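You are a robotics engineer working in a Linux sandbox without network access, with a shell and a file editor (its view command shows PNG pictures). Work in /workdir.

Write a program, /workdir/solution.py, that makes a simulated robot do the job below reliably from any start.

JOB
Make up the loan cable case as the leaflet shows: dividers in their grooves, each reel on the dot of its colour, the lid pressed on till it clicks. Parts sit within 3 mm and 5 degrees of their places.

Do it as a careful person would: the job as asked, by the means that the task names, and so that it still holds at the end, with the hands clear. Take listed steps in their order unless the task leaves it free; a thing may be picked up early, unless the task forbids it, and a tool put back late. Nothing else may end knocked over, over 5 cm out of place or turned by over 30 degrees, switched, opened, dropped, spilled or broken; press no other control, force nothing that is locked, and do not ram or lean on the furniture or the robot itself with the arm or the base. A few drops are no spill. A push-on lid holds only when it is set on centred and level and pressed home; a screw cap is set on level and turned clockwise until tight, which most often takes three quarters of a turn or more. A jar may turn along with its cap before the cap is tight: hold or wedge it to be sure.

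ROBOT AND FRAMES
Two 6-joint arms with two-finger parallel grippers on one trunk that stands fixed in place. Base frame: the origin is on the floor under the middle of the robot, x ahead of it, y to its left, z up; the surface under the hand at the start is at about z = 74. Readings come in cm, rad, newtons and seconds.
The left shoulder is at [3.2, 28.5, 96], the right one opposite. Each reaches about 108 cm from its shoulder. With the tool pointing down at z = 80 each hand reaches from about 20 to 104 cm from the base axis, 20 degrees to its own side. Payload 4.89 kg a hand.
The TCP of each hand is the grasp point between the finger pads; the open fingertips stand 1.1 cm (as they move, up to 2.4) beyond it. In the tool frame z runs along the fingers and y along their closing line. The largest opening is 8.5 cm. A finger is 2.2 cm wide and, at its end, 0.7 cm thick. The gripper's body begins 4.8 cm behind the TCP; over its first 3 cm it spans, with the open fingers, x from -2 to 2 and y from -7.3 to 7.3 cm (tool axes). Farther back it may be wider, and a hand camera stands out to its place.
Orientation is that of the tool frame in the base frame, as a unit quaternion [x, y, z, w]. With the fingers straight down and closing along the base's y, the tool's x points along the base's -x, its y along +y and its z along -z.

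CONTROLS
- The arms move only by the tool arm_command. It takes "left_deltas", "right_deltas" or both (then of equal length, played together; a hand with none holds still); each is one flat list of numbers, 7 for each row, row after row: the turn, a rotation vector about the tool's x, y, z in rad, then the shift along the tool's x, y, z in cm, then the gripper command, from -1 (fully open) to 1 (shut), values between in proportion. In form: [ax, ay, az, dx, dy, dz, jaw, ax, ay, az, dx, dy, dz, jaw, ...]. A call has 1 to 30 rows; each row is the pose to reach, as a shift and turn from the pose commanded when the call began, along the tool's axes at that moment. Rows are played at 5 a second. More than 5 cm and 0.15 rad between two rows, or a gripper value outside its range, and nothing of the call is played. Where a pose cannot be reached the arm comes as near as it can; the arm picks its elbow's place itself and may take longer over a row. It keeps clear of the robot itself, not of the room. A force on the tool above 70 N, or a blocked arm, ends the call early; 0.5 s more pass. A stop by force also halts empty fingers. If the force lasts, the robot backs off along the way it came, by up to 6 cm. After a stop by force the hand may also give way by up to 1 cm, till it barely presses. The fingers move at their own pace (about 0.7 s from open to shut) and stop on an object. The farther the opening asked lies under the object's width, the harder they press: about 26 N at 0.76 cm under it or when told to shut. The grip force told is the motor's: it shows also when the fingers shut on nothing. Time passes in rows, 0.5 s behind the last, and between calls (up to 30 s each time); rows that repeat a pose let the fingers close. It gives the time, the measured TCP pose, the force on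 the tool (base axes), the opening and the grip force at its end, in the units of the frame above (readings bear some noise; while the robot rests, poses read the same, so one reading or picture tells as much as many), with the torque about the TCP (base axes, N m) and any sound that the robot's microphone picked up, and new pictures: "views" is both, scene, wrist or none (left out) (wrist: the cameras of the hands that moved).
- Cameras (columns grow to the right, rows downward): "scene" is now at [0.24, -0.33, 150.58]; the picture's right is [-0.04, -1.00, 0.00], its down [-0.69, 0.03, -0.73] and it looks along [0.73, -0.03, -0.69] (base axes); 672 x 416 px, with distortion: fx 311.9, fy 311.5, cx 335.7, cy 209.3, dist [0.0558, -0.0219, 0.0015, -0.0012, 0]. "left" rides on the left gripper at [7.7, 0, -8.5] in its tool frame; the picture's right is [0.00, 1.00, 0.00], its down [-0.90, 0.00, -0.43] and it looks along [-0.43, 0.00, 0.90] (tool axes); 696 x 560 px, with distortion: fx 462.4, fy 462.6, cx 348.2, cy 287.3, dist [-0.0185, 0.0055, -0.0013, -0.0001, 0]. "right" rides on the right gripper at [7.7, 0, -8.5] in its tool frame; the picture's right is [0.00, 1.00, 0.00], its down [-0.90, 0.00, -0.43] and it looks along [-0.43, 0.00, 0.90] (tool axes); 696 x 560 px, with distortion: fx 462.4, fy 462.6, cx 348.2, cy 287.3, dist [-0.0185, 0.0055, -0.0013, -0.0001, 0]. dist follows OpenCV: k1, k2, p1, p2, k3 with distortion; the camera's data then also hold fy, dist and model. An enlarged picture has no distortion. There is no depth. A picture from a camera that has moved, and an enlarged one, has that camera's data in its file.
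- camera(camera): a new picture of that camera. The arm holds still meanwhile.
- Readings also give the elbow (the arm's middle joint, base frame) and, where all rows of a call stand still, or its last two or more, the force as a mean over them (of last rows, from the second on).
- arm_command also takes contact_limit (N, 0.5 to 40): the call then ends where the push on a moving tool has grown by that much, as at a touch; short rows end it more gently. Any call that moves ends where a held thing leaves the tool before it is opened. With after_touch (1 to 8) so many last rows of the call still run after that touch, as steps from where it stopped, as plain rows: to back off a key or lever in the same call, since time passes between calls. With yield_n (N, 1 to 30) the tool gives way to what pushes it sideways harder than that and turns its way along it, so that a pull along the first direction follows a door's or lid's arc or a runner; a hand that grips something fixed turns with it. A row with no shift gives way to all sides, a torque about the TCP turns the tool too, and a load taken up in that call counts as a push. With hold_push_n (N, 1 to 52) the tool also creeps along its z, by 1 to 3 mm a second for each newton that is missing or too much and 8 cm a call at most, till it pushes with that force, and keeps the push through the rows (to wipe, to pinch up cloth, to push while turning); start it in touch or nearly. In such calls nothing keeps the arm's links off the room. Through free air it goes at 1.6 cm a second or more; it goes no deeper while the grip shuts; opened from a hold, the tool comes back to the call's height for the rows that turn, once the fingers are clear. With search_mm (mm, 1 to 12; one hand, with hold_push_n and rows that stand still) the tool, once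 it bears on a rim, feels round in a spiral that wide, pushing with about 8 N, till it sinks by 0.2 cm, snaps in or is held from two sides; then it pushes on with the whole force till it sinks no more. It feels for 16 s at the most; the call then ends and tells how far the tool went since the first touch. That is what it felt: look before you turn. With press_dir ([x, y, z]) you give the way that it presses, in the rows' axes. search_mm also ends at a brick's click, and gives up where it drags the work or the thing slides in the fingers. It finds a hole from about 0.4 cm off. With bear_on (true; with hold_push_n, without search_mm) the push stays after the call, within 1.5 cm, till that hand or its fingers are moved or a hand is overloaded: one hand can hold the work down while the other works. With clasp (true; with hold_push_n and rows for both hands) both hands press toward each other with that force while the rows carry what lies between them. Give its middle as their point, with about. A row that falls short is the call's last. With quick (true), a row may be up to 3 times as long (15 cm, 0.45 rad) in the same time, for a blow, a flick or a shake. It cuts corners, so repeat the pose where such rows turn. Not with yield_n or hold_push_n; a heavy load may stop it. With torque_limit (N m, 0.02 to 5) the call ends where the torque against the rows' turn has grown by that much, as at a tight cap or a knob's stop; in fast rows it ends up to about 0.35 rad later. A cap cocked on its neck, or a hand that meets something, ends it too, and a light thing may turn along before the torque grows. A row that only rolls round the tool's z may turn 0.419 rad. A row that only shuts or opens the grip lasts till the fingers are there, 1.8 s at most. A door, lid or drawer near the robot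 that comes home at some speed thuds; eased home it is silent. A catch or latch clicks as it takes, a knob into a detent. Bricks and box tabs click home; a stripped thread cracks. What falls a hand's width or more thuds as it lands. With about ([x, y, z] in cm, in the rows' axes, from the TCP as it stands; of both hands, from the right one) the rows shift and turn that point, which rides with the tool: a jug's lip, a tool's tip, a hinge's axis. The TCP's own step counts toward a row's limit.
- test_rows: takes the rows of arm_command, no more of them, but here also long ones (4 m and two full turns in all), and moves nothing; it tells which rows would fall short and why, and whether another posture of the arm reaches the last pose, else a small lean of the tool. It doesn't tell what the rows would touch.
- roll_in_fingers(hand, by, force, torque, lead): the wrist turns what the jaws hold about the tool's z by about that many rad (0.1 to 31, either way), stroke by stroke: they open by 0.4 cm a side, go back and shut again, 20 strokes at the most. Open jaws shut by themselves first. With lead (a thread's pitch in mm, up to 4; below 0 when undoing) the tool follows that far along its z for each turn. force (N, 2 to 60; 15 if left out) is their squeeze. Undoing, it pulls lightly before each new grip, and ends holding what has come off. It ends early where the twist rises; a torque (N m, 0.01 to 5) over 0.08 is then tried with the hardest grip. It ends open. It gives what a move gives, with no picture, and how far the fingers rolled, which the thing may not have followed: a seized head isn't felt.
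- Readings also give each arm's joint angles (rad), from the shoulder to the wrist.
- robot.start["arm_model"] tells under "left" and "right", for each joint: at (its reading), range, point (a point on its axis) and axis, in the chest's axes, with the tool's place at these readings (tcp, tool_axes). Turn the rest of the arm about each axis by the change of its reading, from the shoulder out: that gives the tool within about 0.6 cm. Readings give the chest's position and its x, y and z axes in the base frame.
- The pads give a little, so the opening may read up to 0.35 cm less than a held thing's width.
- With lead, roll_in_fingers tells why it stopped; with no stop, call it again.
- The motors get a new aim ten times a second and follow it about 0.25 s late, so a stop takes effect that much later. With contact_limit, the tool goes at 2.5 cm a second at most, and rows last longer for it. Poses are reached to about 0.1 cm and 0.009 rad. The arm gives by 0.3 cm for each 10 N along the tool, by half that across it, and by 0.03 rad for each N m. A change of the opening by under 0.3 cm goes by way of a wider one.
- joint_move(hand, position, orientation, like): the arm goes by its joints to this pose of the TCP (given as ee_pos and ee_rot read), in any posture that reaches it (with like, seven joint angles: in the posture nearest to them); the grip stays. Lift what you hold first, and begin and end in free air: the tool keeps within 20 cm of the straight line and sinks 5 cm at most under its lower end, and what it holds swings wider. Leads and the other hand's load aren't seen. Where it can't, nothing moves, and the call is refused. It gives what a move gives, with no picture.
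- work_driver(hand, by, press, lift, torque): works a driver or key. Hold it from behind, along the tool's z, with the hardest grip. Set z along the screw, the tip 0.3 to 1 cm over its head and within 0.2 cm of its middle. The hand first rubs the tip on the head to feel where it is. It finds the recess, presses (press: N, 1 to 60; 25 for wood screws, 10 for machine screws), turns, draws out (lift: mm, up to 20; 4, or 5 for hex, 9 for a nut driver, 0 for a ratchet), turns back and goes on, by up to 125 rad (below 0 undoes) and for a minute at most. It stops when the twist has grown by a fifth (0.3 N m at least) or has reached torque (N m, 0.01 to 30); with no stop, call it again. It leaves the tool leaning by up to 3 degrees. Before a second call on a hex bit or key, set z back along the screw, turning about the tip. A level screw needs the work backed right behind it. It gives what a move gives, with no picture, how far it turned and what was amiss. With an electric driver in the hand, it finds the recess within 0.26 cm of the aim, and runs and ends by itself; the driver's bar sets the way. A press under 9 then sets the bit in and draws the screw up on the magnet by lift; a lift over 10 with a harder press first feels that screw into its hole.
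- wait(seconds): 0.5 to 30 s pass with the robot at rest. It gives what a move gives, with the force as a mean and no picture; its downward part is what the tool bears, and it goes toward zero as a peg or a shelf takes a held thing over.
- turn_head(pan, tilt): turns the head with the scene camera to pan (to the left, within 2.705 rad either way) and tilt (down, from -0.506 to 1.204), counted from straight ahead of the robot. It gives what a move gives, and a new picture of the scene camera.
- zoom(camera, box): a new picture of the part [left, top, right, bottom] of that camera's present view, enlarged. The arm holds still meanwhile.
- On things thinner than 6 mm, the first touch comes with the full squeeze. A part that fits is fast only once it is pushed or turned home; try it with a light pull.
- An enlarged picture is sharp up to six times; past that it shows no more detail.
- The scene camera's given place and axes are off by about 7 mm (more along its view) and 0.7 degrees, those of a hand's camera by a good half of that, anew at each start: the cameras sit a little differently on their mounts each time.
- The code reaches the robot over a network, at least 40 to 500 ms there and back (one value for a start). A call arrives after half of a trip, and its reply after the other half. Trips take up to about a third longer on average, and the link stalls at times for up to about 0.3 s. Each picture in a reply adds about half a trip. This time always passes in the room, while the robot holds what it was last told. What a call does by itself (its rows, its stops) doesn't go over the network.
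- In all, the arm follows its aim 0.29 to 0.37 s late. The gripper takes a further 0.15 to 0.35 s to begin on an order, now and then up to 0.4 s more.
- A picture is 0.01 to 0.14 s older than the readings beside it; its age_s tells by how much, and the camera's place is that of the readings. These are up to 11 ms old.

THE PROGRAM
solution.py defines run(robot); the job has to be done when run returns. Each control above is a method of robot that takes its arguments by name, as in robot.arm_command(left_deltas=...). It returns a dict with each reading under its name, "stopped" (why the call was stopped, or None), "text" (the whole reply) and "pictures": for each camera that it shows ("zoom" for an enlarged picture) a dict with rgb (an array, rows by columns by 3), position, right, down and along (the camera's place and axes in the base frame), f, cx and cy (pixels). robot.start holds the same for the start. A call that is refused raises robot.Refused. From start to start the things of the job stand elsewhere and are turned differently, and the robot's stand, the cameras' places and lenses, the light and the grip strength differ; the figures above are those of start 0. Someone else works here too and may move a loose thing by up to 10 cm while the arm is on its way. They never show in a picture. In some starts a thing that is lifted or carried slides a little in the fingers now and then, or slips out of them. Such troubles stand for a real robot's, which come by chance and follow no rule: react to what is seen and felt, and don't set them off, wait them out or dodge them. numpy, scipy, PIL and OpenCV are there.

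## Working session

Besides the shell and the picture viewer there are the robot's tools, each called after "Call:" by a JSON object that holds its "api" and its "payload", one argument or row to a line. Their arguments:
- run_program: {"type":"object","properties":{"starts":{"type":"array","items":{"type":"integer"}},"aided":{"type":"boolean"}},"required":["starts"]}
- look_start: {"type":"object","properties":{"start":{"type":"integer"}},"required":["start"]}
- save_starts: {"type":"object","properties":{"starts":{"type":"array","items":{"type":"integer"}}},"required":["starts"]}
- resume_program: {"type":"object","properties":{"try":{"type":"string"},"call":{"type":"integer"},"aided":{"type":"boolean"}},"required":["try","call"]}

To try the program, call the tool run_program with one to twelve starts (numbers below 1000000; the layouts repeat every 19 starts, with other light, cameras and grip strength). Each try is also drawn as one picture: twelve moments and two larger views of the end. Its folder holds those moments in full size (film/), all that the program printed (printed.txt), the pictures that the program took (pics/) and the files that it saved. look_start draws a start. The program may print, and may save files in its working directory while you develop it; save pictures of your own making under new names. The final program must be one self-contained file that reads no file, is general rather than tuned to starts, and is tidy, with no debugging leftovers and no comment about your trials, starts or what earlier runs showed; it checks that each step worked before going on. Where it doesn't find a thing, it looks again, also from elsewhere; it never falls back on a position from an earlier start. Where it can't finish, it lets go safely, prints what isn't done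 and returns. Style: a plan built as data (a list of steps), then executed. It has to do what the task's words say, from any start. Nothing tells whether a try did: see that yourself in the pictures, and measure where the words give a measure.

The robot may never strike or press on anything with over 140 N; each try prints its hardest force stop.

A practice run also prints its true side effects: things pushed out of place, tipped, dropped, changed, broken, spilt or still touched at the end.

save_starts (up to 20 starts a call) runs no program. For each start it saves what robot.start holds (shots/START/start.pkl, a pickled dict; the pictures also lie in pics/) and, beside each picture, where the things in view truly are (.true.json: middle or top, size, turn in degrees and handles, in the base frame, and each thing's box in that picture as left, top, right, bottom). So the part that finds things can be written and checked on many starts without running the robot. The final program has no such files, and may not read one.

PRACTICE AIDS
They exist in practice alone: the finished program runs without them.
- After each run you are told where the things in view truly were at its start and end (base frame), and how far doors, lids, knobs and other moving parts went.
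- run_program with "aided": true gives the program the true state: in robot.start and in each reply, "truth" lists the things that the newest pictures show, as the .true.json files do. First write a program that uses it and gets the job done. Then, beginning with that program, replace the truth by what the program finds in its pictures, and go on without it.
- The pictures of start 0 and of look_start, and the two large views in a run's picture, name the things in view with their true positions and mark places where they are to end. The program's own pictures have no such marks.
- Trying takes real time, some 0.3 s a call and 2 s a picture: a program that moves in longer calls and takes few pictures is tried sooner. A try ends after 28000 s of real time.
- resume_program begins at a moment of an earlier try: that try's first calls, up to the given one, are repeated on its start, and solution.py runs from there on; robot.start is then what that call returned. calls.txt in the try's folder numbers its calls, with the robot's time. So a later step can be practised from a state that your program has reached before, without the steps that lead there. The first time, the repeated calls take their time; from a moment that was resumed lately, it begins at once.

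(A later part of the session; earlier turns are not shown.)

```bash
cd /workdir/dev; sed -n 365,480p a_core.py
```

```text
            xy = xy + wanted - self.distort(*xy.T)
        return np.column_stack([xy, np.ones(len(xy))]) @ self.pose[:3, :3].T

    def at_height(self, pixels, height):
        rays = self.rays(pixels)
        return self.pose[:3, 3] + rays * ((height - self.pose[2, 3]) / np.minimum(rays[:, 2], -1e-3))[:, None]

    def inside(self, pixels, margin=1):
        return ((pixels > margin) & (pixels < self.size - 1 - margin)).all(-1)

    def cast(self, pixels, things):
        """Depth, paint and index of the first of these things, or of the hands, behind each pixel."""
        rays = self.rays(pixels)
        depth, paint, index = np.full(len(rays), np.inf), np.full(len(rays), "", "U8"), np.full(len(rays), -1)
        directions = unit(rays)
        for i, thing in enumerate(things + self.hands):
            sight, back = thing.middle - self.pose[:3, 3], inv(thing.pose)
            near = np.flatnonzero(sight @ sight - (directions @ sight) ** 2 < thing.shape.radius ** 2)
            if len(near):
                hit, painted = thing.shape.cast(apply(back, self.pose[:3, 3]), rays[near] @ back[:3, :3].T)
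                first = hit < depth[near]
                depth[near[first]], paint[near[first]], index[near[first]] = hit[first], painted[first], i
        return depth, paint, index

    def table_colour(self):
        pixels = self.project(np.array(list(product(np.arange(66, 100), np.arange(-45, 45), [TABLE]))))
        u, v = pixels[self.inside(pixels)].astype(int).T
        colours = self.rgb[v, u]
        warm = colours[:, 0] / (colours[:, 2] + 1)
        colours = colours[(colours.mean(1) > 0.6 * np.median(colours)) & (warm > np.percentile(warm, 25))]
        return np.median(colours, 0) + 3

    @cached_property
    def colour(self):
        """Hue, saturation and brightness of every pixel, relative to the table."""
        red, green, blue = cv2.split(np.log((cv2.GaussianBlur(self.rgb, (0, 0), 0.8) + 3) / self.balance))
        hue = (np.degrees(np.arctan2(green - blue, red - green)) + 60) % 360 - 60
        return hue, np.hypot(red - green, green - blue), np.maximum(np.maximum(red, green), blue)

    def mask(self, paint):
        """How well each pixel matches a paint, from 0 to 1."""
        if paint not in self.masks:
            (hue, saturation, brightness), (hues, saturations, brightnesses) = self.colour, PALETTE[paint]
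            match = window(saturation, saturations, 0.07) * window(brightness, brightnesses, 0.2)
            self.masks[paint] = (match * window(hue, hues, 8) if hues else match).astype(np.float32)
        return self.masks[paint]


# ---------------------------------------------------------------- measuring by edges

Marks = namedtuple("Marks", "points pixels normals weights")
Fit = namedtuple("Fit", "support count")


def visible_edges(view, members, others):
    """Points of the members' outlines that this view should show: place, pixel, outward normal and paint."""
    found = []
    for i, member in enumerate(members):
        points, tangents, paints = member.shape.edges
        points, tangents = apply(member.pose, points), tangents @ member.pose[:3, :3].T
        pixels = view.project(points)
        along = unit(view.project(points + 0.01 * tangents) - pixels)
        seen = view.inside(pixels, 5)
        points, pixels, paints, normals = points[seen], pixels[seen], paints[seen], along[seen, ::-1] * (1, -1)
        depth = apply(inv(view.pose), points)[:, 2]
        own, background = [], []
        for sign in (-1, 1):
            hit, paint, index = view.cast(pixels + sign * 1.5 * normals, members + others)
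            own.append((paint == paints) & (index == i) & (abs(hit - depth) < 1))
            background.append((paint != paints) & (hit > depth - 0.4) & (paint != "vague")
                              & ((paints != "clear") | (index < 0)))
        forward, backward = own[0] & background[1], own[1] & background[0]
        normals[backward] *= -1
        keep = forward | backward
        found.append((points[keep], pixels[keep], normals[keep], paints[keep]))
    return tuple(map(np.concatenate, zip(*found)))


def find_marks(view, members, others, reach):
    """For each expected outline point, the matching edge in the picture within `reach` cm."""
    points, pixels, normals, paints = visible_edges(view, members, others)
    if not len(points):
        return Marks(points, pixels, normals, np.zeros(0))
    span = np.maximum(reach * view.focal[0] / norm(points - view.pose[:3, 3], axis=1), 2.5)
    steps = np.arange(-np.ceil(span.max()) - 3, np.ceil(span.max()) + 3.1, 0.5)
    spots = pixels[:, None] + normals[:, None] * steps[:, None]
    beside = normals[:, None, ::-1] * (1, -1)

    def profile(image, rows):
        maps = [(spots[rows] + k * beside[rows]).astype(np.float32) for k in (-1, 0, 1)]
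        return sum(cv2.remap(image, m, None, cv2.INTER_LINEAR, borderMode=cv2.BORDER_REPLICATE) for m in maps) / 3

    slope = gaussian_filter1d(profile(view.rgb, slice(None)) / view.balance, 1.4, axis=1, order=1) * 2
    strength = np.zeros(slope.shape[:2])
    for paint in set(paints):
        rows = paints == paint
        if paint in CONTRAST:
            strength[rows] = np.maximum(-CONTRAST[paint] * slope[rows].mean(2), 0)
        else:
            drop = -gaussian_filter1d(profile(view.mask(paint), rows), 4, axis=1, order=1) * 10
            strength[rows] = norm(slope[rows], axis=2) * np.clip(2 * drop - 0.4, 0, 1)
    peak = (strength >= np.roll(strength, 1, 1)) & (strength > np.roll(strength, -1, 1))
    score = np.sqrt(strength) * peak * np.maximum(1 - (steps / span[:, None]) ** 2, 0)
    rows, best = np.arange(len(points)), np.clip(score.argmax(1), 1, len(steps) - 2)
    before, top, after = (strength[rows, best + k] for k in (-1, 0, 1))
    offset = steps[best] + 0.25 * np.clip((after - before) / np.maximum(2 * top - before - after, 1e-6), -1, 1)
    weights = np.clip(top / 0.025 - 0.3, 0, 1) * (score[rows, best] > 0)
    return Marks(points, pixels + normals * offset[:, None], normals, weights)


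def misfit(view, marks, change, camera):
    """How far each mark lies from its outline point, in pixels, once that has moved by `change`."""
    return ((view.pixels(apply(inv(camera) @ change, marks.points)) - marks.pixels) * marks.normals).sum(1)


def solve(residuals, weights, prior, freedom, scale):
```

```bash
cd /workdir/dev; sed -n 1,300p c_job.py
```

```text
# ---------------------------------------------------------------- parts

# stages: heights above the seat at which a part is checked on its way in
# leeway: how far off it may be at such a check: sideways and in height (cm), tilted and turned (degrees)
Kind = namedtuple("Kind", "symmetries stages leeway stands")
DIVIDER_KIND = Kind((SAME, REVERSED), (2.6, 0), (0.25, 0.45, 2, 2), False)
REEL_KIND = Kind((SAME,), (0,), (0.25, 0.45, 9, 4), True)
LID_KIND = Kind((SAME, REVERSED), (0.1,), (0.25, 0.45, 2, 2), True)
SEATED = (0.25, 0.4, 8, 4.5)


class Part(Thing):
    """A thing that has a seat in the case."""

    def __init__(self, name, shape, kind, grasps, seat, at=None):
        super().__init__(name, shape, at)
        self.kind, self.grasps, self.seats = kind, grasps, [seat @ symmetry for symmetry in kind.symmetries]
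        # how high above its seat it just clears the rim
        self.rim = CASE_HEIGHT - seat[2, 3] - shape.low[2]

    def within(self, leeway, goal):
        error = inv(goal) @ self.pose
        offsets = norm(error[:2, 3]), abs(error[2, 3]), angle(error[:3, 2], Z), abs(bearing(error[:, 0]))
        return all(np.less(offsets, leeway))


def make_parts(stand):
    level = FLOOR + DIVIDER_HEIGHT / 2
    dividers = [("long divider", LONG_DIVIDER, LONG, pose((0, 0, level)), 4.5),
                ("first short divider", SHORT_DIVIDER, SHORT, moved(turn(Z, 90), (PITCH / 2, 0, level)), 0),
                ("second short divider", SHORT_DIVIDER, SHORT, moved(turn(Z, 90), (-PITCH / 2, 0, level)), -4.5)]
    parts = [Part(name, shape, DIVIDER_KIND, divider_grasps(length), seat, pose((0, slot, 2.5)))
             for name, shape, length, seat, slot in dividers]
    for part in parts:
        part.host = stand
    parts += [Part(f"{colour} reel", reel_shape(colour), REEL_KIND, reel_grasps(), pose((*cell(colour), FLOOR)))
              for colour in DOTS]
    parts.append(Part("lid", LID, LID_KIND, lid_grasps(), pose((0, 0, LID_SEAT))))
    return {part.name: part for part in parts}


# ---------------------------------------------------------------- seeing

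# places on the table that the cameras sweep when a thing is not where it was
SWEEP = [np.array([x, y, TABLE]) for y in (0, 24, -24, 48, -48) for x in (76, 92)]


class Scene:
    """The arms, the things on the table, and the ways of looking at them."""

    def __init__(self, robot):
        self.robot = robot
        self.arms = left, right = Arm(robot, "left"), Arm(robot, "right")
        left.other, right.other = right, left
        self.case, self.stand = Thing("case", CASE, upright=True), Thing("stand", STAND, upright=True)
        self.parts = make_parts(self.stand)

    def known(self, but=()):
        return [thing for thing in (self.case, self.stand, *self.parts.values()) if thing.known and thing not in but]

    def group(self, thing):
        """A thing with those that ride on it, and all the others."""
        members = [thing] + [part for part in self.parts.values() if part.host is thing]
        return members, self.known(but=members)

    def lying(self, but=()):
        return self.known(but=[*but, *(arm.load for arm in self.arms)])

    def way(self, arm, goal, margin=3):
        floor = 1 + max([TABLE + CASE_HEIGHT] + [thing.heights().max() for thing in self.lying()])
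        return arm.route(goal, floor, margin)

    def travel(self, arm, goal, opening=None, margin=3):
        path = self.way(arm, goal, margin)
        if path is None and goal is not arm.home and not arm.other.load:
            self.park(arm.other)
            path = self.way(arm, goal, margin)
        if path is None:
            raise Mishap(f"the {arm.side} arm finds no way")
        arm.opening = arm.opening if opening is None else opening
        arm.play(path)

    def park(self, arm):
        if not close(arm.aim, arm.home, 1, 3):
            self.travel(arm, arm.home, FULL_OPENING, margin=0)

    def look(self, *arms):
        """A view from each of these arms' cameras, once the arms have come to rest."""
        reply = self.robot.wait(seconds=0.6)
        for arm in self.arms:
            arm.read(reply)
        hands = [arm.hand.at(arm.hand.pose) for arm in self.arms]
        return [View(self.robot.camera(camera=arm.side)["pictures"][arm.side], arm.hand.pose, arm.mount, hands,
                     arm.balance) for arm in arms]

    def viewpoints(self, arm, target, headings, slope, distance):
        """Tool poses for seeing the target, the nearest to what is asked first. No two calls give quite the same."""
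        headings, slope = np.add(headings, RANDOM.uniform(-6, 6)), slope + RANDOM.uniform(-2, 2)
        options = product(headings, (0, 15, -15, 30, -30, 50, -50), (0, 8, 16, 26, -10), (0, 6, 13))
        for heading, swing, tip, extra in sorted(options, key=lambda o: abs(o[1]) / 2 + abs(o[2]) + o[3]):
            tool = hand_turn(heading + swing, CAMERA_SLOPE - slope - tip)
            tool = moved(tool, target - apply(tool @ MOUNT, (distance + extra) * np.array([0, -0.1, 1])))
            lowest, farthest = arm.extent(tool)
            if arm.reaches(tool) and farthest < BACK and lowest > TABLE + 7 and arm.apart(tool, arm.other.aim, 4):
                yield tool

    def take_viewpoint(self, arm, tools):
        """Go to the first of these poses that there is a way to. Tells whether there was one."""
        tool = next((tool for tool in islice(tools, 20) if self.way(arm, tool) is not None), None)
        if tool is not None:
            self.travel(arm, tool, FULL_OPENING)
        return tool is not None

    def free_arm(self, target):
        return min((arm for arm in self.arms if not arm.load), key=lambda arm: norm(arm.shoulder - target))

    def look_at(self, target, distance, directions=((-45, 25), (45, 25)), arm=None):
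        """Views of a place out of several directions: swings from the arm's own heading, and slopes."""
        arm, views = arm or self.free_arm(target), []
        if not arm.other.load:
            self.park(arm.other)
        for swing, slope in directions:
            heading = bearing(target - arm.shoulder) + swing * arm.sign
            if self.take_viewpoint(arm, self.viewpoints(arm, target, [heading], slope, distance)):
                views += self.look(arm)
        return views

    def track(self, thing, views, freedom=None):
        """Measure a thing where it is believed to be. Tells whether it is there."""
        members, others = self.group(thing)
        return bool(views) and thing.known and measure(members, views, others, freedom) > 0

    def locate(self, thing, views):
        """Measure a thing in these views, searching them if it is not where it was. Tells whether it is there."""
        members, others = self.group(thing)
        if not views or thing.host or thing.upright:
            if not views or self.track(thing, views):
                return bool(views)
            if thing.host:
                thing.ride(None)
        elif thing.known and identify([thing.pose], members, views, others):
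            return self.level(thing, views)
        return search(members, views, others) and self.level(thing, views)

    def level(self, thing, views):
        """What seems to stand on the table does so exactly."""
        if angle(thing.pose[:3, 2], Z) < 8 and abs(thing.pose[2, 3] - TABLE) < 0.4:
            before = thing.pose
            thing.pose = moved(turn(Z, bearing(before[:, 0])), (*thing.middle[:2], TABLE))
            if not self.track(thing, views, spread(0.3, 3, upright=True)):
                thing.pose = before
        return True

    def find(self, thing):
        """Measure a thing from near by. If it is not there, look round that place and then over the whole table."""
        last = thing.middle * (1, 1, 0) + (0, 0, TABLE + 1.5) if thing.known else SWEEP[0]
        wider = [last] * thing.known + sorted(SWEEP, key=lambda place: norm(place - last))
        if thing.known and self.look_closely(thing):
            return
        for place in wider:
            views = self.look_at(place, 38, ((-55, 25), (0, 30), (55, 25)))
            if thing.host and self.locate(thing.host, views) and self.look_closely(thing):
                return
            if (thing.known or not thing.host) and self.locate(thing, views) and self.look_closely(thing):
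                return
        raise Unfinished(f"the {thing.name} is nowhere to be seen")

    def look_closely(self, thing):
        for _ in range(3):
            expected, host = thing.middle, thing.host
            target = expected * (1, 1, 0) + (0, 0, min(expected[2], TABLE + 3))
            views = self.look_at(target, 25 if host else 17 + thing.shape.radius)
            if host:
                self.locate(host, views)
            if not self.locate(thing, views):
                return False
            if norm((thing.middle - expected)[:2]) < 3:
                return True
        return False

    def survey(self):
        """Find the case, calibrate both cameras on it, and take a first look at everything else."""
        views = []
        for arm in self.arms:
            self.calibrate(arm)
            views += self.look_at(np.array([84, 23 * arm.sign, TABLE]), 40, ((-40, 25), (30, 25)), arm)
        for thing in (self.stand, *self.parts.values()):
            if not thing.host:
                self.locate(thing, views)
        if not self.stand.known:
            self.find(self.stand)

    def calibrate(self, arm):
        for place in ([self.case.middle] if self.case.known else []) + SWEEP:
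            views = self.look_at(place, 40, ((0, 25),), arm)
            for self.case.pose in candidates([self.case], views, [])[:1]:
                self.case.pose = likely_twins([self.case], views, [])[0]
                if likeness([self.case], views, [])[0] > 0.55:
                    views = self.look_at(self.case.middle, 28, ((-70, 28), (-10, 48), (30, 20), (85, 28)), arm)
                    mount, support = calibrate(views, MOUNT, self.case)
                    NOTE("calibrate", arm.side, support, (inv(MOUNT) @ mount)[:3, 3])  # DEV
                    if support > 0.75 and len(views) > 2:
                        arm.mount, arm.balance = mount, np.median([view.balance for view in views], 0)
                        return
        raise Unfinished("the case is nowhere to be seen")


# ---------------------------------------------------------------- handling

LIFT = 4.6


class Unfinished(Exception):
    """The job cannot go on."""


class Job(Scene):
    """Taking parts up and fitting them into the case."""

    closed = False

    def seated(self, part):
        if part.kind is LID_KIND:
            return self.closed
        return any(part.within(SEATED, self.case.pose @ seat) for seat in part.seats)

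    def hand_fits(self, part, tool, opening, margin):
        """Whether an open hand has room at this pose, and on its way there, among all things but the part."""
        hands = [Thing("hand", hand_shape(round(opening, 1)), withdrawn(tool, back)) for back in (0, 1.5)]
        points = apply(tool, hands[0].shape.skin)
        return (points[:, 2].min() > TABLE + margin and points[:, 0].max() < max(BACK, tool[0, 3] + 6)
                and clearance(hands, self.lying(but=[part]), 0.3) > margin)

    def can_take(self, part, grasp):
        tool = part.pose @ grasp.entry
        return self.hand_fits(part, tool, grasp.opening, -0.15 if grasp.flush else 0.08)

    def can_set(self, arm, part, grasp, goal):
        tool = goal @ grasp.tool
        return (arm.reaches(tool, moved(tool, 6 * Z), withdrawn(tool, 4)) and angle(tool[:3, 2], -Z) < 42
                and self.hand_fits(part, tool, grasp.width + 1.3, 0.15))

    def seat_for(self, arm, part, grasp):
        """The seat that the arm can put the part in with this grasp, if any."""
        options = sorted(part.seats, key=lambda seat: abs(arm.posture(self.case.pose @ seat @ grasp.tool).roll))
        return next((seat for seat in options if self.can_set(arm, part, grasp, self.case.pose @ seat)), None)

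    def free_spots(self, arm, part):
        """Places on the table, near the arm, with room for the part."""
        spots = [np.array([x, y * arm.sign, TABLE]) for x, y in product(range(66, 90, 3), range(0, 56, 3))
                 if x - part.shape.radius > 61]
        room = Shape([disc(part.shape.radius + 1, (0, 4), "vague")])
        spots.sort(key=lambda spot: norm(spot - part.middle) + 2 * max(norm(spot - arm.shoulder) - 78, 0))
        return (spot for spot in spots if clearance([Thing("room", room, pose(spot))], self.lying(but=[part])) > 0.5)

    def rest_for(self, arm, part, grasp):
        """A pose on the table from which the part, set down with this grasp, can go on to its seat; if any."""
        if not part.kind.stands or angle(grasp.tool[:3, 2], -Z) > 42 or grasp.width == 2 * REEL_RADIUS:
            return None
        yaw = bearing(self.case.pose[:3, 0])
        for spot, swing in product(islice(self.free_spots(arm, part), 3), (0, 45, -45, 90, -90, 135, -135, 180)):
            rest = moved(turn(Z, yaw + swing), spot)
            if self.can_set(arm, part, grasp, rest):
                return rest
        return None

    def meeting_for(self, arm, part, held):
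        """A grasp for the other hand and a pose of the part at which to pass it over, if there are any."""
        giver = Thing("hand", hand_shape(round(held.width + 1.3, 1)), held.tool)
        useful = [g for g in part.grasps if g.tool[2, 2] < -0.8 and not g.flush and np.allclose(g.tool, g.entry)
                  and g.width != 2 * REEL_RADIUS and angle(g.tool[:3, 2], held.tool[:3, 2]) > 55]
        for taken in sorted(useful, key=lambda g: g.cost):
            takers = [Thing("hand", hand_shape(round(taken.opening, 1)), withdrawn(taken.tool, d)) for d in (0, 4)]
            if clearance(takers, [giver], 2) < 1.2:
                continue
            if not part.kind.stands and self.seat_for(arm.other, part, taken) is None:
                continue
            across = unit(taken.tool[:3, 2] - held.tool[:3, 2]) * arm.sign
            down = unit(np.cross(across, np.cross(taken.tool[:3, 2] + held.tool[:3, 2] + 1e-3, across)))
            axes = inv(pose(part.shape.middle, np.column_stack([np.cross(down, across), across, -down])))
            for height, lean, swing in product((9, 14, 20), (0, -30, -60, 30, -90), (0, 25, -25)):
                meeting = pose((74, 0, TABLE + height)) @ turn(Z, swing) @ turn(Y, lean) @ axes
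                ends = [(arm, meeting @ held.tool), (arm.other, meeting @ taken.tool)]
                if all(a.reaches(tool, withdrawn(tool, 8)) and apply(tool, giver.shape.skin)[:, 2].min() > TABLE + 5.5
                       for a, tool in ends):
                    return taken, meeting
        return None

    def choose_grasp(self, part):
        """The arm and grasp that bring the part to its seat: at once, after a rest, or by way of the other hand."""
        options = []
        for arm in self.arms:
            tools = part.pose @ np.array([grasp.entry for grasp in part.grasps])
            posture = arm.posture(tools)
            usable = (posture.reachable & (tools[:, 2, 2] < -0.55) & arm.posture(withdrawn(tools, 4)).reachable
                      & arm.posture(moved(tools, 6 * Z)).reachable)
            extra = abs(posture.roll) / 100 + norm(part.middle - arm.shoulder) / 5 + 6 * (tools[:, 2, 2] > -0.75)
            options += [(part.grasps[i].cost + extra[i], arm, part.grasps[i]) for i in np.flatnonzero(usable)]
```

```bash
cd /workdir/dev; sed -n 300,560p c_job.py; cat z_dev.py; cat tl.py; cat t_d.py t_z.py ed.py build.sh
```

```text
            options += [(part.grasps[i].cost + extra[i], arm, part.grasps[i]) for i in np.flatnonzero(usable)]
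        options.sort(key=lambda option: option[0])
        for _, arm, grasp in options:
            if self.seat_for(arm, part, grasp) is not None and self.can_take(part, grasp):
                return arm, grasp
        takeable = list(islice(((arm, grasp) for _, arm, grasp in options if self.can_take(part, grasp)), 40))
        for way_on, (arm, grasp) in product((self.rest_for, self.meeting_for), takeable):
            if way_on(arm, part, grasp) is not None:
                return arm, grasp
        raise Mishap(f"there is no way to grasp the {part.name}")

    def grip(self, arm, part, grasp):
        """From a little way off, go in and shut the fingers on the part."""
        tool = part.pose @ grasp.entry
        arm.slide(withdrawn(tool, 2.5))
        if arm.feel(withdrawn(tool, -0.35 * grasp.flush), 3):
            if norm(arm.aim[:3, 3] - tool[:3, 3]) > 0.45:
                arm.slide(withdrawn(arm.aim, 4))
                raise Mishap(f"the fingers met something on the way to the {part.name}")
            arm.slide(withdrawn(arm.aim, 0.08 if grasp.flush else 0.15))
        arm.set_fingers(0)
        if not -min(0.4, grasp.width / 2) < arm.width - grasp.width < 0.35:
            arm.set_fingers(grasp.opening)
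            arm.slide(withdrawn(arm.aim, 4))
            raise Mishap(f"the fingers missed the {part.name}")
        part.host, part.local = arm.hand, inv(grasp.tool)
        arm.load, arm.grasp, arm.setbacks = part, grasp, 0

    def pick(self, part):
        arm, grasp = self.choose_grasp(part)
        NOTE("pick", part, arm.side, yaw_and_lean(part.pose @ grasp.entry), grasp.tool[:3, 3], grasp[2:])  # DEV
        self.park(arm.other)
        self.travel(arm, withdrawn(part.pose @ grasp.entry, 4.5), grasp.opening)
        if not self.track(part, self.look(arm), spread(0.05, 0.3)):
            raise Mishap(f"the {part.name} is no longer where it was")
        self.grip(arm, part, grasp)
        arm.slide(moved(arm.aim, LIFT * Z))
        arm.source = arm.aim
        self.measure_load(arm, self.look(arm))

    def measure_load(self, arm, views):
        """See how the part sits in the fingers now: it may have slid or swung. Tells whether it could be seen."""
        part, before = arm.load, arm.load.pose
        if not arm.holds():
            raise Mishap(f"the {part.name} slipped out")
        members, others = self.group(part)
        pads = withdrawn(arm.hand.pose, 0.7 - tip_length(arm.width))
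        freedom = np.array([0.3, 0.02, 0.3, 0.004, 0.1, 0.004]) if len(views) > 1 else spread(0.03, 0.2)
        for pitch, shift in product((0, 8, -8, 18, -18, 30, -30), (0, 0.7, -0.7)):
            part.pose = pads @ moved(turn(Y, pitch), shift * X) @ inv(pads) @ before
            if measure(members, views, others, freedom, pads):
                arm.grasp = arm.grasp._replace(tool=inv(part.local))
                return True
        part.pose = before
        return False

    def release(self, arm, host=None):
        part = arm.load
        part.ride(host)
        arm.load = None
        arm.set_fingers(min(arm.grasp.width + 1.3, FULL_OPENING))
        arm.slide(withdrawn(arm.aim, 4))

    def post_watcher(self, arm):
        """Put the other hand's camera where it sees the load from the side."""
        watcher, part = arm.other, arm.load
        own = bearing(part.middle - watcher.shoulder)
        sideways = bearing(arm.aim[:3, 1])
        headings = [h for h in (sideways, sideways + 180) if abs(wrap(h - own)) < 100] + [own] * part.kind.stands
        points = apply(part.local, part.shape.edges[0][::7])

        def suits(tool):
            camera = (inv(arm.aim) @ tool @ MOUNT)[:3, 3]
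            return ((arm.hand.shape.cast(camera, points - camera)[0] < 1).mean() < 0.45
                    and watcher.apart(tool, moved(arm.aim, -5 * Z), 4))

        tools = self.viewpoints(watcher, part.middle - 1.5 * Z, headings, 52, 32)
        if not self.take_viewpoint(watcher, filter(suits, tools)):
            raise Mishap(f"the {part.name} cannot be seen from the side")

    def watch(self, arm):
        """Measure the case and the load with both cameras."""
        views = self.look(arm, arm.other)
        if not self.measure_load(arm, views):
            raise Mishap(f"the {arm.load.name} cannot be made out in the fingers")
        if not self.track(self.case, views):
            raise Mishap("the case is no longer where it was")

    def bring_down(self, arm, seat):
        """Lower the load into its seat, checking on the way; when it catches, lift it and line it up again."""
        part = arm.load

        def tool_at(height):
            return moved(self.case.pose @ seat @ inv(part.local), height * Z)

        def level_with(height):
            return moved(arm.aim, (tool_at(height)[2, 3] - arm.hand.pose[2, 3]) * Z)

        def gets_to(height):
            arm.feel(level_with(height - 0.5 * (height == part.kind.stages[-1])), 5)
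            self.watch(arm)
            NOTE("stage", part, height, inv(moved(self.case.pose @ seat, height * Z)) @ part.pose)  # DEV
            return part.within(part.kind.leeway, moved(self.case.pose @ seat, height * Z))

        self.travel(arm, tool_at(part.rim + 1.3))
        self.post_watcher(arm)
        for _ in range(3):
            self.watch(arm)
            if not close(arm.aim, tool_at(part.rim + 1.3), 2.5, 8):
                raise Mishap(f"the {part.name} has shifted in the fingers")
            arm.settle_at(tool_at(part.rim + 0.45))
            if all(map(gets_to, part.kind.stages)):
                return arm.slide(level_with(part.kind.stages[-1]))
            print(f"The {part.name} caught on its way in; lifting it again.")
            arm.slide(level_with(part.rim + 1.3))
        raise Mishap(f"the {part.name} does not go in")

    def press_home(self, arm):
        """Press the lid down step by step till it clicks."""
        start, clicked = arm.aim, False
        while not clicked and arm.force[2] < 40 and start[2, 3] - arm.aim[2, 3] < 3:
            arm.play([moved(arm.aim, -0.25 * Z)] * 2, pressing=True)
            clicked = "snap" in arm.text or "click" in arm.text
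        self.closed = clicked
        arm.slide(moved(start, -0.05 * Z), 0.5)
        if not clicked:
            raise Mishap("the lid does not click")

    def put_down(self, arm, above):
        """Set the load down under a tool pose that is `LIFT` above its resting place."""
        self.travel(arm, above)
        arm.feel(moved(above, -(LIFT + 0.6) * Z), 4)
        self.release(arm)

    def pass_over(self, arm, taken, meeting):
        part, taker = arm.load, arm.other
        self.travel(arm, meeting @ inv(part.local))
        self.travel(taker, withdrawn(meeting @ taken.tool, 8), taken.opening, margin=1)
        if not self.measure_load(arm, self.look(arm, taker)):
            raise Mishap(f"the {part.name} cannot be made out in the fingers")
        self.grip(taker, part, taken)
        lowest = np.r_[part.middle[:2], part.heights().min() - LIFT]
        arm.load, taker.source = None, moved(taker.aim, next(self.free_spots(taker, part), lowest) - lowest)
        arm.set_fingers(min(arm.grasp.width + 1.3, FULL_OPENING))
        arm.slide(withdrawn(arm.aim, 8))
        self.park(arm)

    def carry_on(self, arm):
        """Take the load one stage nearer to its seat. Tells whether it has been seen to be in it."""
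        part = arm.load
        seat = self.seat_for(arm, part, arm.grasp)
        if seat is not None:
            self.bring_down(arm, seat)
            if part.kind is LID_KIND:
                self.press_home(arm)
            self.release(arm, self.case)
            return self.closed or self.confirm([part], self.look(arm, arm.other)) == []
        if (rest := self.rest_for(arm, part, arm.grasp)) is not None:
            self.put_down(arm, moved(rest @ inv(part.local), LIFT * Z))
        elif meeting := self.meeting_for(arm, part, arm.grasp):
            self.pass_over(arm, *meeting)
        else:
            raise Mishap(f"the {part.name} cannot be brought to its seat as it is held")
        return False

    def confirm(self, parts, views):
        """Those of the parts that these views do not show in their seats."""
        if not self.track(self.case, views):
            return parts
        return [part for part in parts if not (part.host is self.case and self.track(part, views, spread(0.2, 2))
                                               and self.seated(part))]

    def fit_in(self, name):
        """Bring a part from wherever it is into its seat, and see that it is there."""
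        part = self.parts[name]
        for _ in range(10):
            holder = next((arm for arm in self.arms if arm.load), None)
            if holder:
                load = holder.load
                if self.carry_on(holder) and load is part:
                    return
                continue
            if not (self.closed and part.kind is LID_KIND):
                self.find(part)
            if self.seated(part):
                return part.ride(self.case)
            self.pick(part)
        raise Mishap(f"the {name} does not stay in its seat")

    def check_contents(self):
        """Look into the case before it is closed, and put right whatever has left its seat."""
        contents = [part for part in self.parts.values() if part.kind is not LID_KIND]
        for part in self.confirm(contents, self.look_at(self.case.middle, 27)):
            self.fit_in(part.name)

    def recover(self):
        """After a mishap, note what has slipped out, take a load back to where it came from and look for the case."""
        self.look()
        for arm in (arm for arm in self.arms if arm.load):
            arm.setbacks += 1
            if self.closed or not arm.holds():
                self.release(arm)
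                continue
            arm.slide(moved(arm.aim, max(arm.source[2, 3] - arm.aim[2, 3], 0) * Z))
            if arm.setbacks > 2:
                self.put_down(arm, arm.source)
            else:
                self.travel(arm, arm.source)
            self.find(self.case)

    def perform(self, step):
        for attempt in range(12):
            try:
                if attempt:
                    self.recover()
                return step.action(self, *step.arguments)
            except (Mishap, self.robot.Refused) as mishap:
                print(f"Trying again: {mishap}.")
        raise Unfinished(f"too many mishaps while trying to {step.words}")

    def stand_clear(self):
        """Set down whatever is still held and take both hands away."""
        for arm in sorted(self.arms, key=lambda arm: not arm.load) * 2:
            try:
                if arm.load:
                    self.put_down(arm, arm.source)
                self.park(arm)
            except (Mishap, self.robot.Refused) as mishap:
                print(f"While standing clear: {mishap}.")


# ---------------------------------------------------------------- the plan

Step = namedtuple("Step", "words action arguments")

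PLAN = [
    Step("find the case and the parts", Job.survey, ()),
    *(Step(f"put the {name} into its grooves", Job.fit_in, (name,))
      for name in ("long divider", "first short divider", "second short divider")),
    *(Step(f"put the {colour} reel on its dot", Job.fit_in, (f"{colour} reel",)) for colour in DOTS),
    Step("check the contents", Job.check_contents, ()),
    Step("press the lid on till it clicks", Job.fit_in, ("lid",)),
]


def run(robot):
    job, remaining = Job(robot), list(PLAN)
    try:
        while remaining:
            job.perform(remaining[0])
            print(f"Done: {remaining.pop(0).words}.")
    except Unfinished as reason:
        print(f"Stopping: {reason}.")
    job.stand_clear()
    for step in remaining:
        print(f"Not done: {step.words}.")


# ======================= development harness =======================
import pickle as _pickle, time as _time, traceback as _tb, builtins as _bi
np.set_printoptions(precision=2, suppress=True, linewidth=220)
_out = open('out.txt', 'w')
_S = dict(time=0, truth=[], calls=0, pics=0, job=None, views={}, recs=[], depth=0)
def _log(*a): _bi.print('%6.1f' % _S['time'], *a, file=_out, flush=True)
def print(*a):
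    _log('>>', *a)
    if not str(a[0]).startswith('Done'): _bi.print('%.0f' % _S['time'], *a)
def _key(name): return {'case': 'loan cable case', 'stand': 'divider stand', 'lid': 'clear case lid'}.get(name, name.replace(' reel', ' cable reel').replace('first ', '').replace('second ', ''))
def _truth(thing):
    key = _key(thing.name)
    ts = [t for t in _S['truth'] if t['name'] == key]
    if not ts: return ''
    t = min(ts, key=lambda t: norm(thing.middle - t['centre']))
    yaw = wrap(bearing(thing.pose[:, 0]) - t['yaw'])
    if 'reel' not in key: yaw = wrap(2 * yaw) / 2
    return 'err %s yaw %.1f tilt %.1f/%s' % (thing.middle - t['centre'], yaw, angle(thing.pose[:3, 2], Z), t['tilt'])
def NOTE(tag, *a):
    if tag == 'measure':
        _S['last'] = (a[0].pose,) + a[1:]
        _log('  measure#%d' % len(_S['recs']), a[0].name, 'sup %.2f n %d share %.2f bal %.1f' % a[1:], a[0].middle, _truth(a[0]))
    elif tag == 'play':
        arm = a[0]; e = inv(arm.aim) @ arm.hand.pose; y, l = yaw_and_lean(arm.hand.pose)
        _log('    play#%d' % _S['calls'], arm.side[0], a[1], a[2] or '', arm.hand.pose[:3, 3], 'yaw %.0f' % y, np.degrees(l[:2]).round(0), 'e', arm.hand.pose[:3, 3] - arm.aim[:3, 3], '%.1f' % gap(e, SAME)[1], 'w', arm.width, 'F', arm.force, (a[3] or '')[:75], [l[:200] for l in arm.text.split('\n') if 'heard' in l or 'reach' in l or 'clear' in l and 'truth' not in l] or '')
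    elif tag == 'stage':
        _log('  STAGE', a[0].name, a[1], a[2][:3, 3], np.degrees(rotvec(a[2])))
    else:
        _log(' ', tag, *[x.name if isinstance(x, Thing) else x for x in a])
def _th(t): return dict(name=t.name, pose=t.pose if t.known else None, upright=t.upright)
def _record(kind, members, views, others, **more):
    return dict(kind=kind, members=[_th(t) for t in members], others=[_th(t) for t in others], views=[v.id for v in views], truth=_S['truth'], time=_S['time'], **more)
_look, _locate, _measure, _search = Scene.look, Scene.locate, measure, search
def _look2(self, *arms):
    _S['job'] = self
    views = _look(self, *arms)
    for i, v in enumerate(views):
        v.id = _S['pics'] - len(views) + i
        _S['views'][v.id] = dict(f=v.focal[0], fy=v.focal[1], cx=v.middle[0], cy=v.middle[1], dist=v.lens, carrier=v.carrier, pose=v.pose, balance=v.balance, hands=[(round(a.width, 1), a.hand.pose) for a in self.arms])
    return views
def measure(members, views, others, freedom=None, pivot=None):
    rec = _record('measure', members, views, others, freedom=freedom, pivot=pivot)
    merit = _measure(members, views, others, freedom, pivot)
    _S['recs'].append(dict(rec, merit=merit, result=_S['last']))
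    return merit
def search(members, views, others):
    rec = _record('search', members, views, others)
    ok = _search(members, views, others)
    _log('  SEARCH#%d' % len(_S['recs']), members[0].name, ok, rec['views'])
    _S['recs'].append(dict(rec, merit=ok, result=_th(members[0])))
    return ok
def _locate2(self, thing, views):
    ok = _locate(self, thing, views)
    _log('  LOCATE', thing.name, ok, _truth(thing) if ok else '')
    return ok
Scene.look, Scene.locate = _look2, _locate2
class _Spy:
    def __init__(self, robot): self._r = robot; self.start = robot.start; self.Refused = robot.Refused
    def __getattr__(self, name):
        def call(**k):
            k = _inject(name, k)
            try: r = getattr(self._r, name)(**k)
            except self.Refused as e: _log('REFUSED', name, e); raise
            _S['calls'] += 1; _S['pics'] += name == 'camera'; _S['time'] = r.get('time', _S['time'])
            if name == 'camera' and 'truth' in r:
                names = {t['name'] for t in r['truth']}
                _S['truth'] = [t for t in _S['truth'] if t['name'] not in names] + r['truth']
            return r
        return call
def _inject(name, k): return k
_run = run
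def run(robot):
    t0 = _time.process_time()
    try: _run(_Spy(robot))
    except Exception: _log(_tb.format_exc()); _bi.print(_tb.format_exc()[-900:])
    _pickle.dump(dict(views=_S['views'], recs=_S['recs']), open('recs.pkl', 'wb'))
    _bi.print('END t=%.0f calls=%d pics=%d cpu=%.0f' % (_S['time'], _S['calls'], _S['pics'], _time.process_time() - t0))
# test library for offline work
import sys,pickle,time,json
import numpy as np, cv2
np.set_printoptions(precision=2,suppress=True,linewidth=200)
NOTES=[]
def load(*parts):
    g={'NOTE':lambda *a: NOTES.append(a)}
    for p in parts: exec(compile(open(f'/workdir/dev/{p}.py').read(),f'/workdir/dev/{p}.py','exec'),g)
    return g
def save(n,im): cv2.imwrite('/workdir/pics/'+n+'.png',np.ascontiguousarray(np.clip(im,0,255).astype(np.uint8)[...,::-1]) if im.ndim==3 else im)
def grid(ims,cols):
    ims=list(ims)
    while len(ims)%cols: ims.append(ims[0]*0)
    return np.vstack([np.hstack(ims[i:i+cols]) for i in range(0,len(ims),cols)])
def ortho(view,P,w,h,res):
    u,v=np.meshgrid(np.arange(-w/2,w/2+1e-6,res),np.arange(h/2,-h/2-1e-6,-res))
    pts=np.stack([u,v,0*u],-1).reshape(-1,3)@P[:3,:3].T+P[:3,3]
    uv=view.project(pts).reshape(u.shape+(2,)).astype(np.float32)
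    return cv2.remap(view.rgb,uv[...,0],uv[...,1],cv2.INTER_CUBIC)
def draw(G,view,members,others,scale=2,crop=None,reach=.12):
    im=np.clip(view.rgb*110/view.balance,0,255).astype(np.uint8); im=cv2.resize(im,None,fx=scale,fy=scale,interpolation=cv2.INTER_CUBIC)
    m=G['find_marks'](view,members,others,reach); p=view.project(m.points)
    for a,b,w in zip(p,m.pixels,m.weights):
        ok=w>.5 and np.linalg.norm(a-b)<1.5
        cv2.circle(im,tuple(np.round((a+.5)*scale-.5).astype(int)),1,(0,255,255) if ok else (255,0,255),-1)
    if crop:
        c=(view.project(members[0].middle)*scale).astype(int); im=cv2.getRectSubPix(im,crop,tuple(map(float,c)))
    return im
def fmt(n): return ' '.join('%.2f'%x if isinstance(x,float) else str(x) for x in n)
def undump(G,path):
    d=pickle.load(open(path,'rb'))
    def shape(t):
        n=t['name']
        if n=='hand': return G['Shape']([G['Piece'](*p) for p in t['pieces']])
        if n=='case': return G['CASE']
        if n=='stand': return G['STAND']
        if n=='lid': return G['LID']
        if 'long' in n: return G['LONG_DIVIDER']
        if 'short' in n: return G['SHORT_DIVIDER']
        return G['reel_shape'](n.split()[0])
    th=lambda t: G['Thing'](t['name'],shape(t),t['pose'],t['upright'])
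    members=[th(t) for t in d['members']]; others=[th(t) for t in d['others']]
    for m in members[1:]:
        if m.local is not None: m.ride(members[0])
    views=[G['View'](v,v['carrier'],np.linalg.inv(v['carrier'])@v['pose'],[th(h) for h in v['hands']],v['balance']) for v in d['views']]
    return members,views,others,d['truth']
def shares(G,members,views,others):
    out={}
    for vi,view in enumerate(views):
        px=G['lattice']((0,0),view.size,3).reshape(-1,2); depth,paints,index=view.cast(px,members+others)
        for p in {h for m in members for h in m.shape.hues}:
            mine=(paints==p)&(index<len(members))
            if mine.any(): out[vi,p]=(round(float(view.mask(p)[px[mine,1],px[mine,0]].mean()),2),int(mine.sum()))
    return out
import glob,os,functools
class Run:
    def __init__(s,G,path):
        s.G=G; path=path if os.path.isdir(path) else glob.glob('/workdir/runs/'+path)[0]; s.path=path
        d=pickle.load(open(path+'/recs.pkl','rb')); s.meta,s.recs=d['views'],d['recs']
        fs=[f for f in glob.glob(path+'/pics/*.png') if not os.path.basename(f).startswith('000')]
        s.files=sorted(fs,key=lambda f:(int(os.path.basename(f).split('_')[0]),os.path.getmtime(f)))
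        s.view=functools.lru_cache(12)(s.view)
    def view(s,i):
        G=s.G; v=dict(s.meta[i],rgb=cv2.imread(s.files[i])[...,::-1])
        return G['View'](v,v['carrier'],np.linalg.inv(v['carrier'])@v['pose'],[G['Thing']('hand',G['hand_shape'](w),p) for w,p in v['hands']],v['balance'])
    def get(s,k):
        G=s.G; r=s.recs[k]
        def shape(n):
            if n=='case': return G['CASE']
            if n=='stand': return G['STAND']
            if n=='lid': return G['LID']
            if 'long' in n: return G['LONG_DIVIDER']
            if 'short' in n: return G['SHORT_DIVIDER']
            return G['reel_shape'](n.split()[0])
        th=lambda t: G['Thing'](t['name'],shape(t['name']),t['pose'],t['upright'])
        members=[th(t) for t in r['members']]; others=[th(t) for t in r['others']]
        for m,y in zip(members[1:],(4.5,0,-4.5)+(0,)*9):
            if m.local is not None: m.ride(members[0])
            else: m.host,m.local=members[0],G['pose']((0,y,2.5))
        return members,[s.view(i) for i in r['views']],others,r
# t_d.py RUN k1 k2 ... : replay measure records and draw
from tl import *
G=load('a_core'); globals().update(G)
R=Run(G,sys.argv[1]); ims=[]
for k in map(int,sys.argv[2:]):
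    members,views,others,r=R.get(k)
    if r['kind']=='search': ok=search(members,views,others)
    else:
        P=members[0].pose; fit(members,views,others,r['freedom'],r['pivot']); Q=members[0].pose; members[0].pose=P
        ok=measure(members,views,others,r['freedom'],r['pivot']); members[0].pose=Q
    print(k,members[0].name,ok,[fmt(n[2:]) for n in NOTES]); NOTES.clear()
    if not members[0].known: members[0].pose=pose((0,0,0))
    print(sorted(shares(G,members,views,others).items()))
    for v in views[:4]:
        hs=members[0].shape.hues
        c=np.clip(v.project(members[0].middle),(200,160),(496,400)) if members[0].shape.radius<5 else None
        a=draw(G,v,members,others,2); b=cv2.resize(np.dstack([v.mask(hs[0]),v.mask('olive'),v.mask('dark')*.6])*255,None,fx=2,fy=2).astype(np.uint8)
        if c is not None: a,b=[cv2.getRectSubPix(x,(800,640),tuple(map(float,2*c))) for x in (a,b)]
        ims+=[cv2.resize(x,(480,386),interpolation=cv2.INTER_AREA) for x in (a,b)]
save('d',grid(ims,4))
# t_z.py RUN k1 k2 ... : replay measure records and draw enlarged
from tl import *
G=load('a_core'); globals().update(G)
R=Run(G,sys.argv[1]); ims=[]
for k in sys.argv[2:]:
    raw=k.endswith('r'); k=int(k.rstrip('r'))
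    members,views,others,r=R.get(k)
    if not raw:
        P=members[0].pose; fit(members,views,others,r['freedom'],r['pivot']); Q=members[0].pose; members[0].pose=P
        ok=measure(members,views,others,r['freedom'],r['pivot']); members[0].pose=Q
        print(k,members[0].name,ok,[fmt(n[2:]) for n in NOTES],Q[:3,3]-P[:3,3]); NOTES.clear()
    for v in views[:4]:
        m=members[0]; px=v.project(apply(m.pose,m.shape.corners)); lo=np.clip(px.min(0)-15,0,v.size); hi=np.clip(px.max(0)+15,0,v.size)
        if (hi-lo).min()<10: continue
        sc=min(5,640/(hi-lo)[0],480/(hi-lo)[1]); sc=max(1,int(sc))
        a=draw(G,v,members,others,sc); a=cv2.getRectSubPix(a,(640,480),tuple(map(float,(lo+hi)/2*sc)))
        ims.append(255*(a/255.)**.75)
save('d',grid(ims,min(len(ims),3) if len(ims)!=4 else 2))
def sub(f,a,b):
    s=open(f).read(); assert s.count(a)==1,(f,s.count(a),a); open(f,'w').write(s.replace(a,b))
def between(f,a,b,new):
    s=open(f).read(); i=s.index(a); j=s.index(b,i+1) if b else len(s); open(f,'w').write(s[:i]+new+s[j:])
A,B,C='a_core.py','b_arm.py','c_job.py'
#!/bin/bash
# build.sh dev [extra]  |  build.sh final
cd /workdir/dev
if [ "$1" = final ]; then cat a_core.py b_arm.py c_job.py | grep -v '# DEV$' > ../solution.py
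else cat a_core.py b_arm.py c_job.py z_dev.py $2 > ../solution.py; fi
python -c "import ast;ast.parse(open('/workdir/solution.py').read())" && wc -l ../solution.py
```

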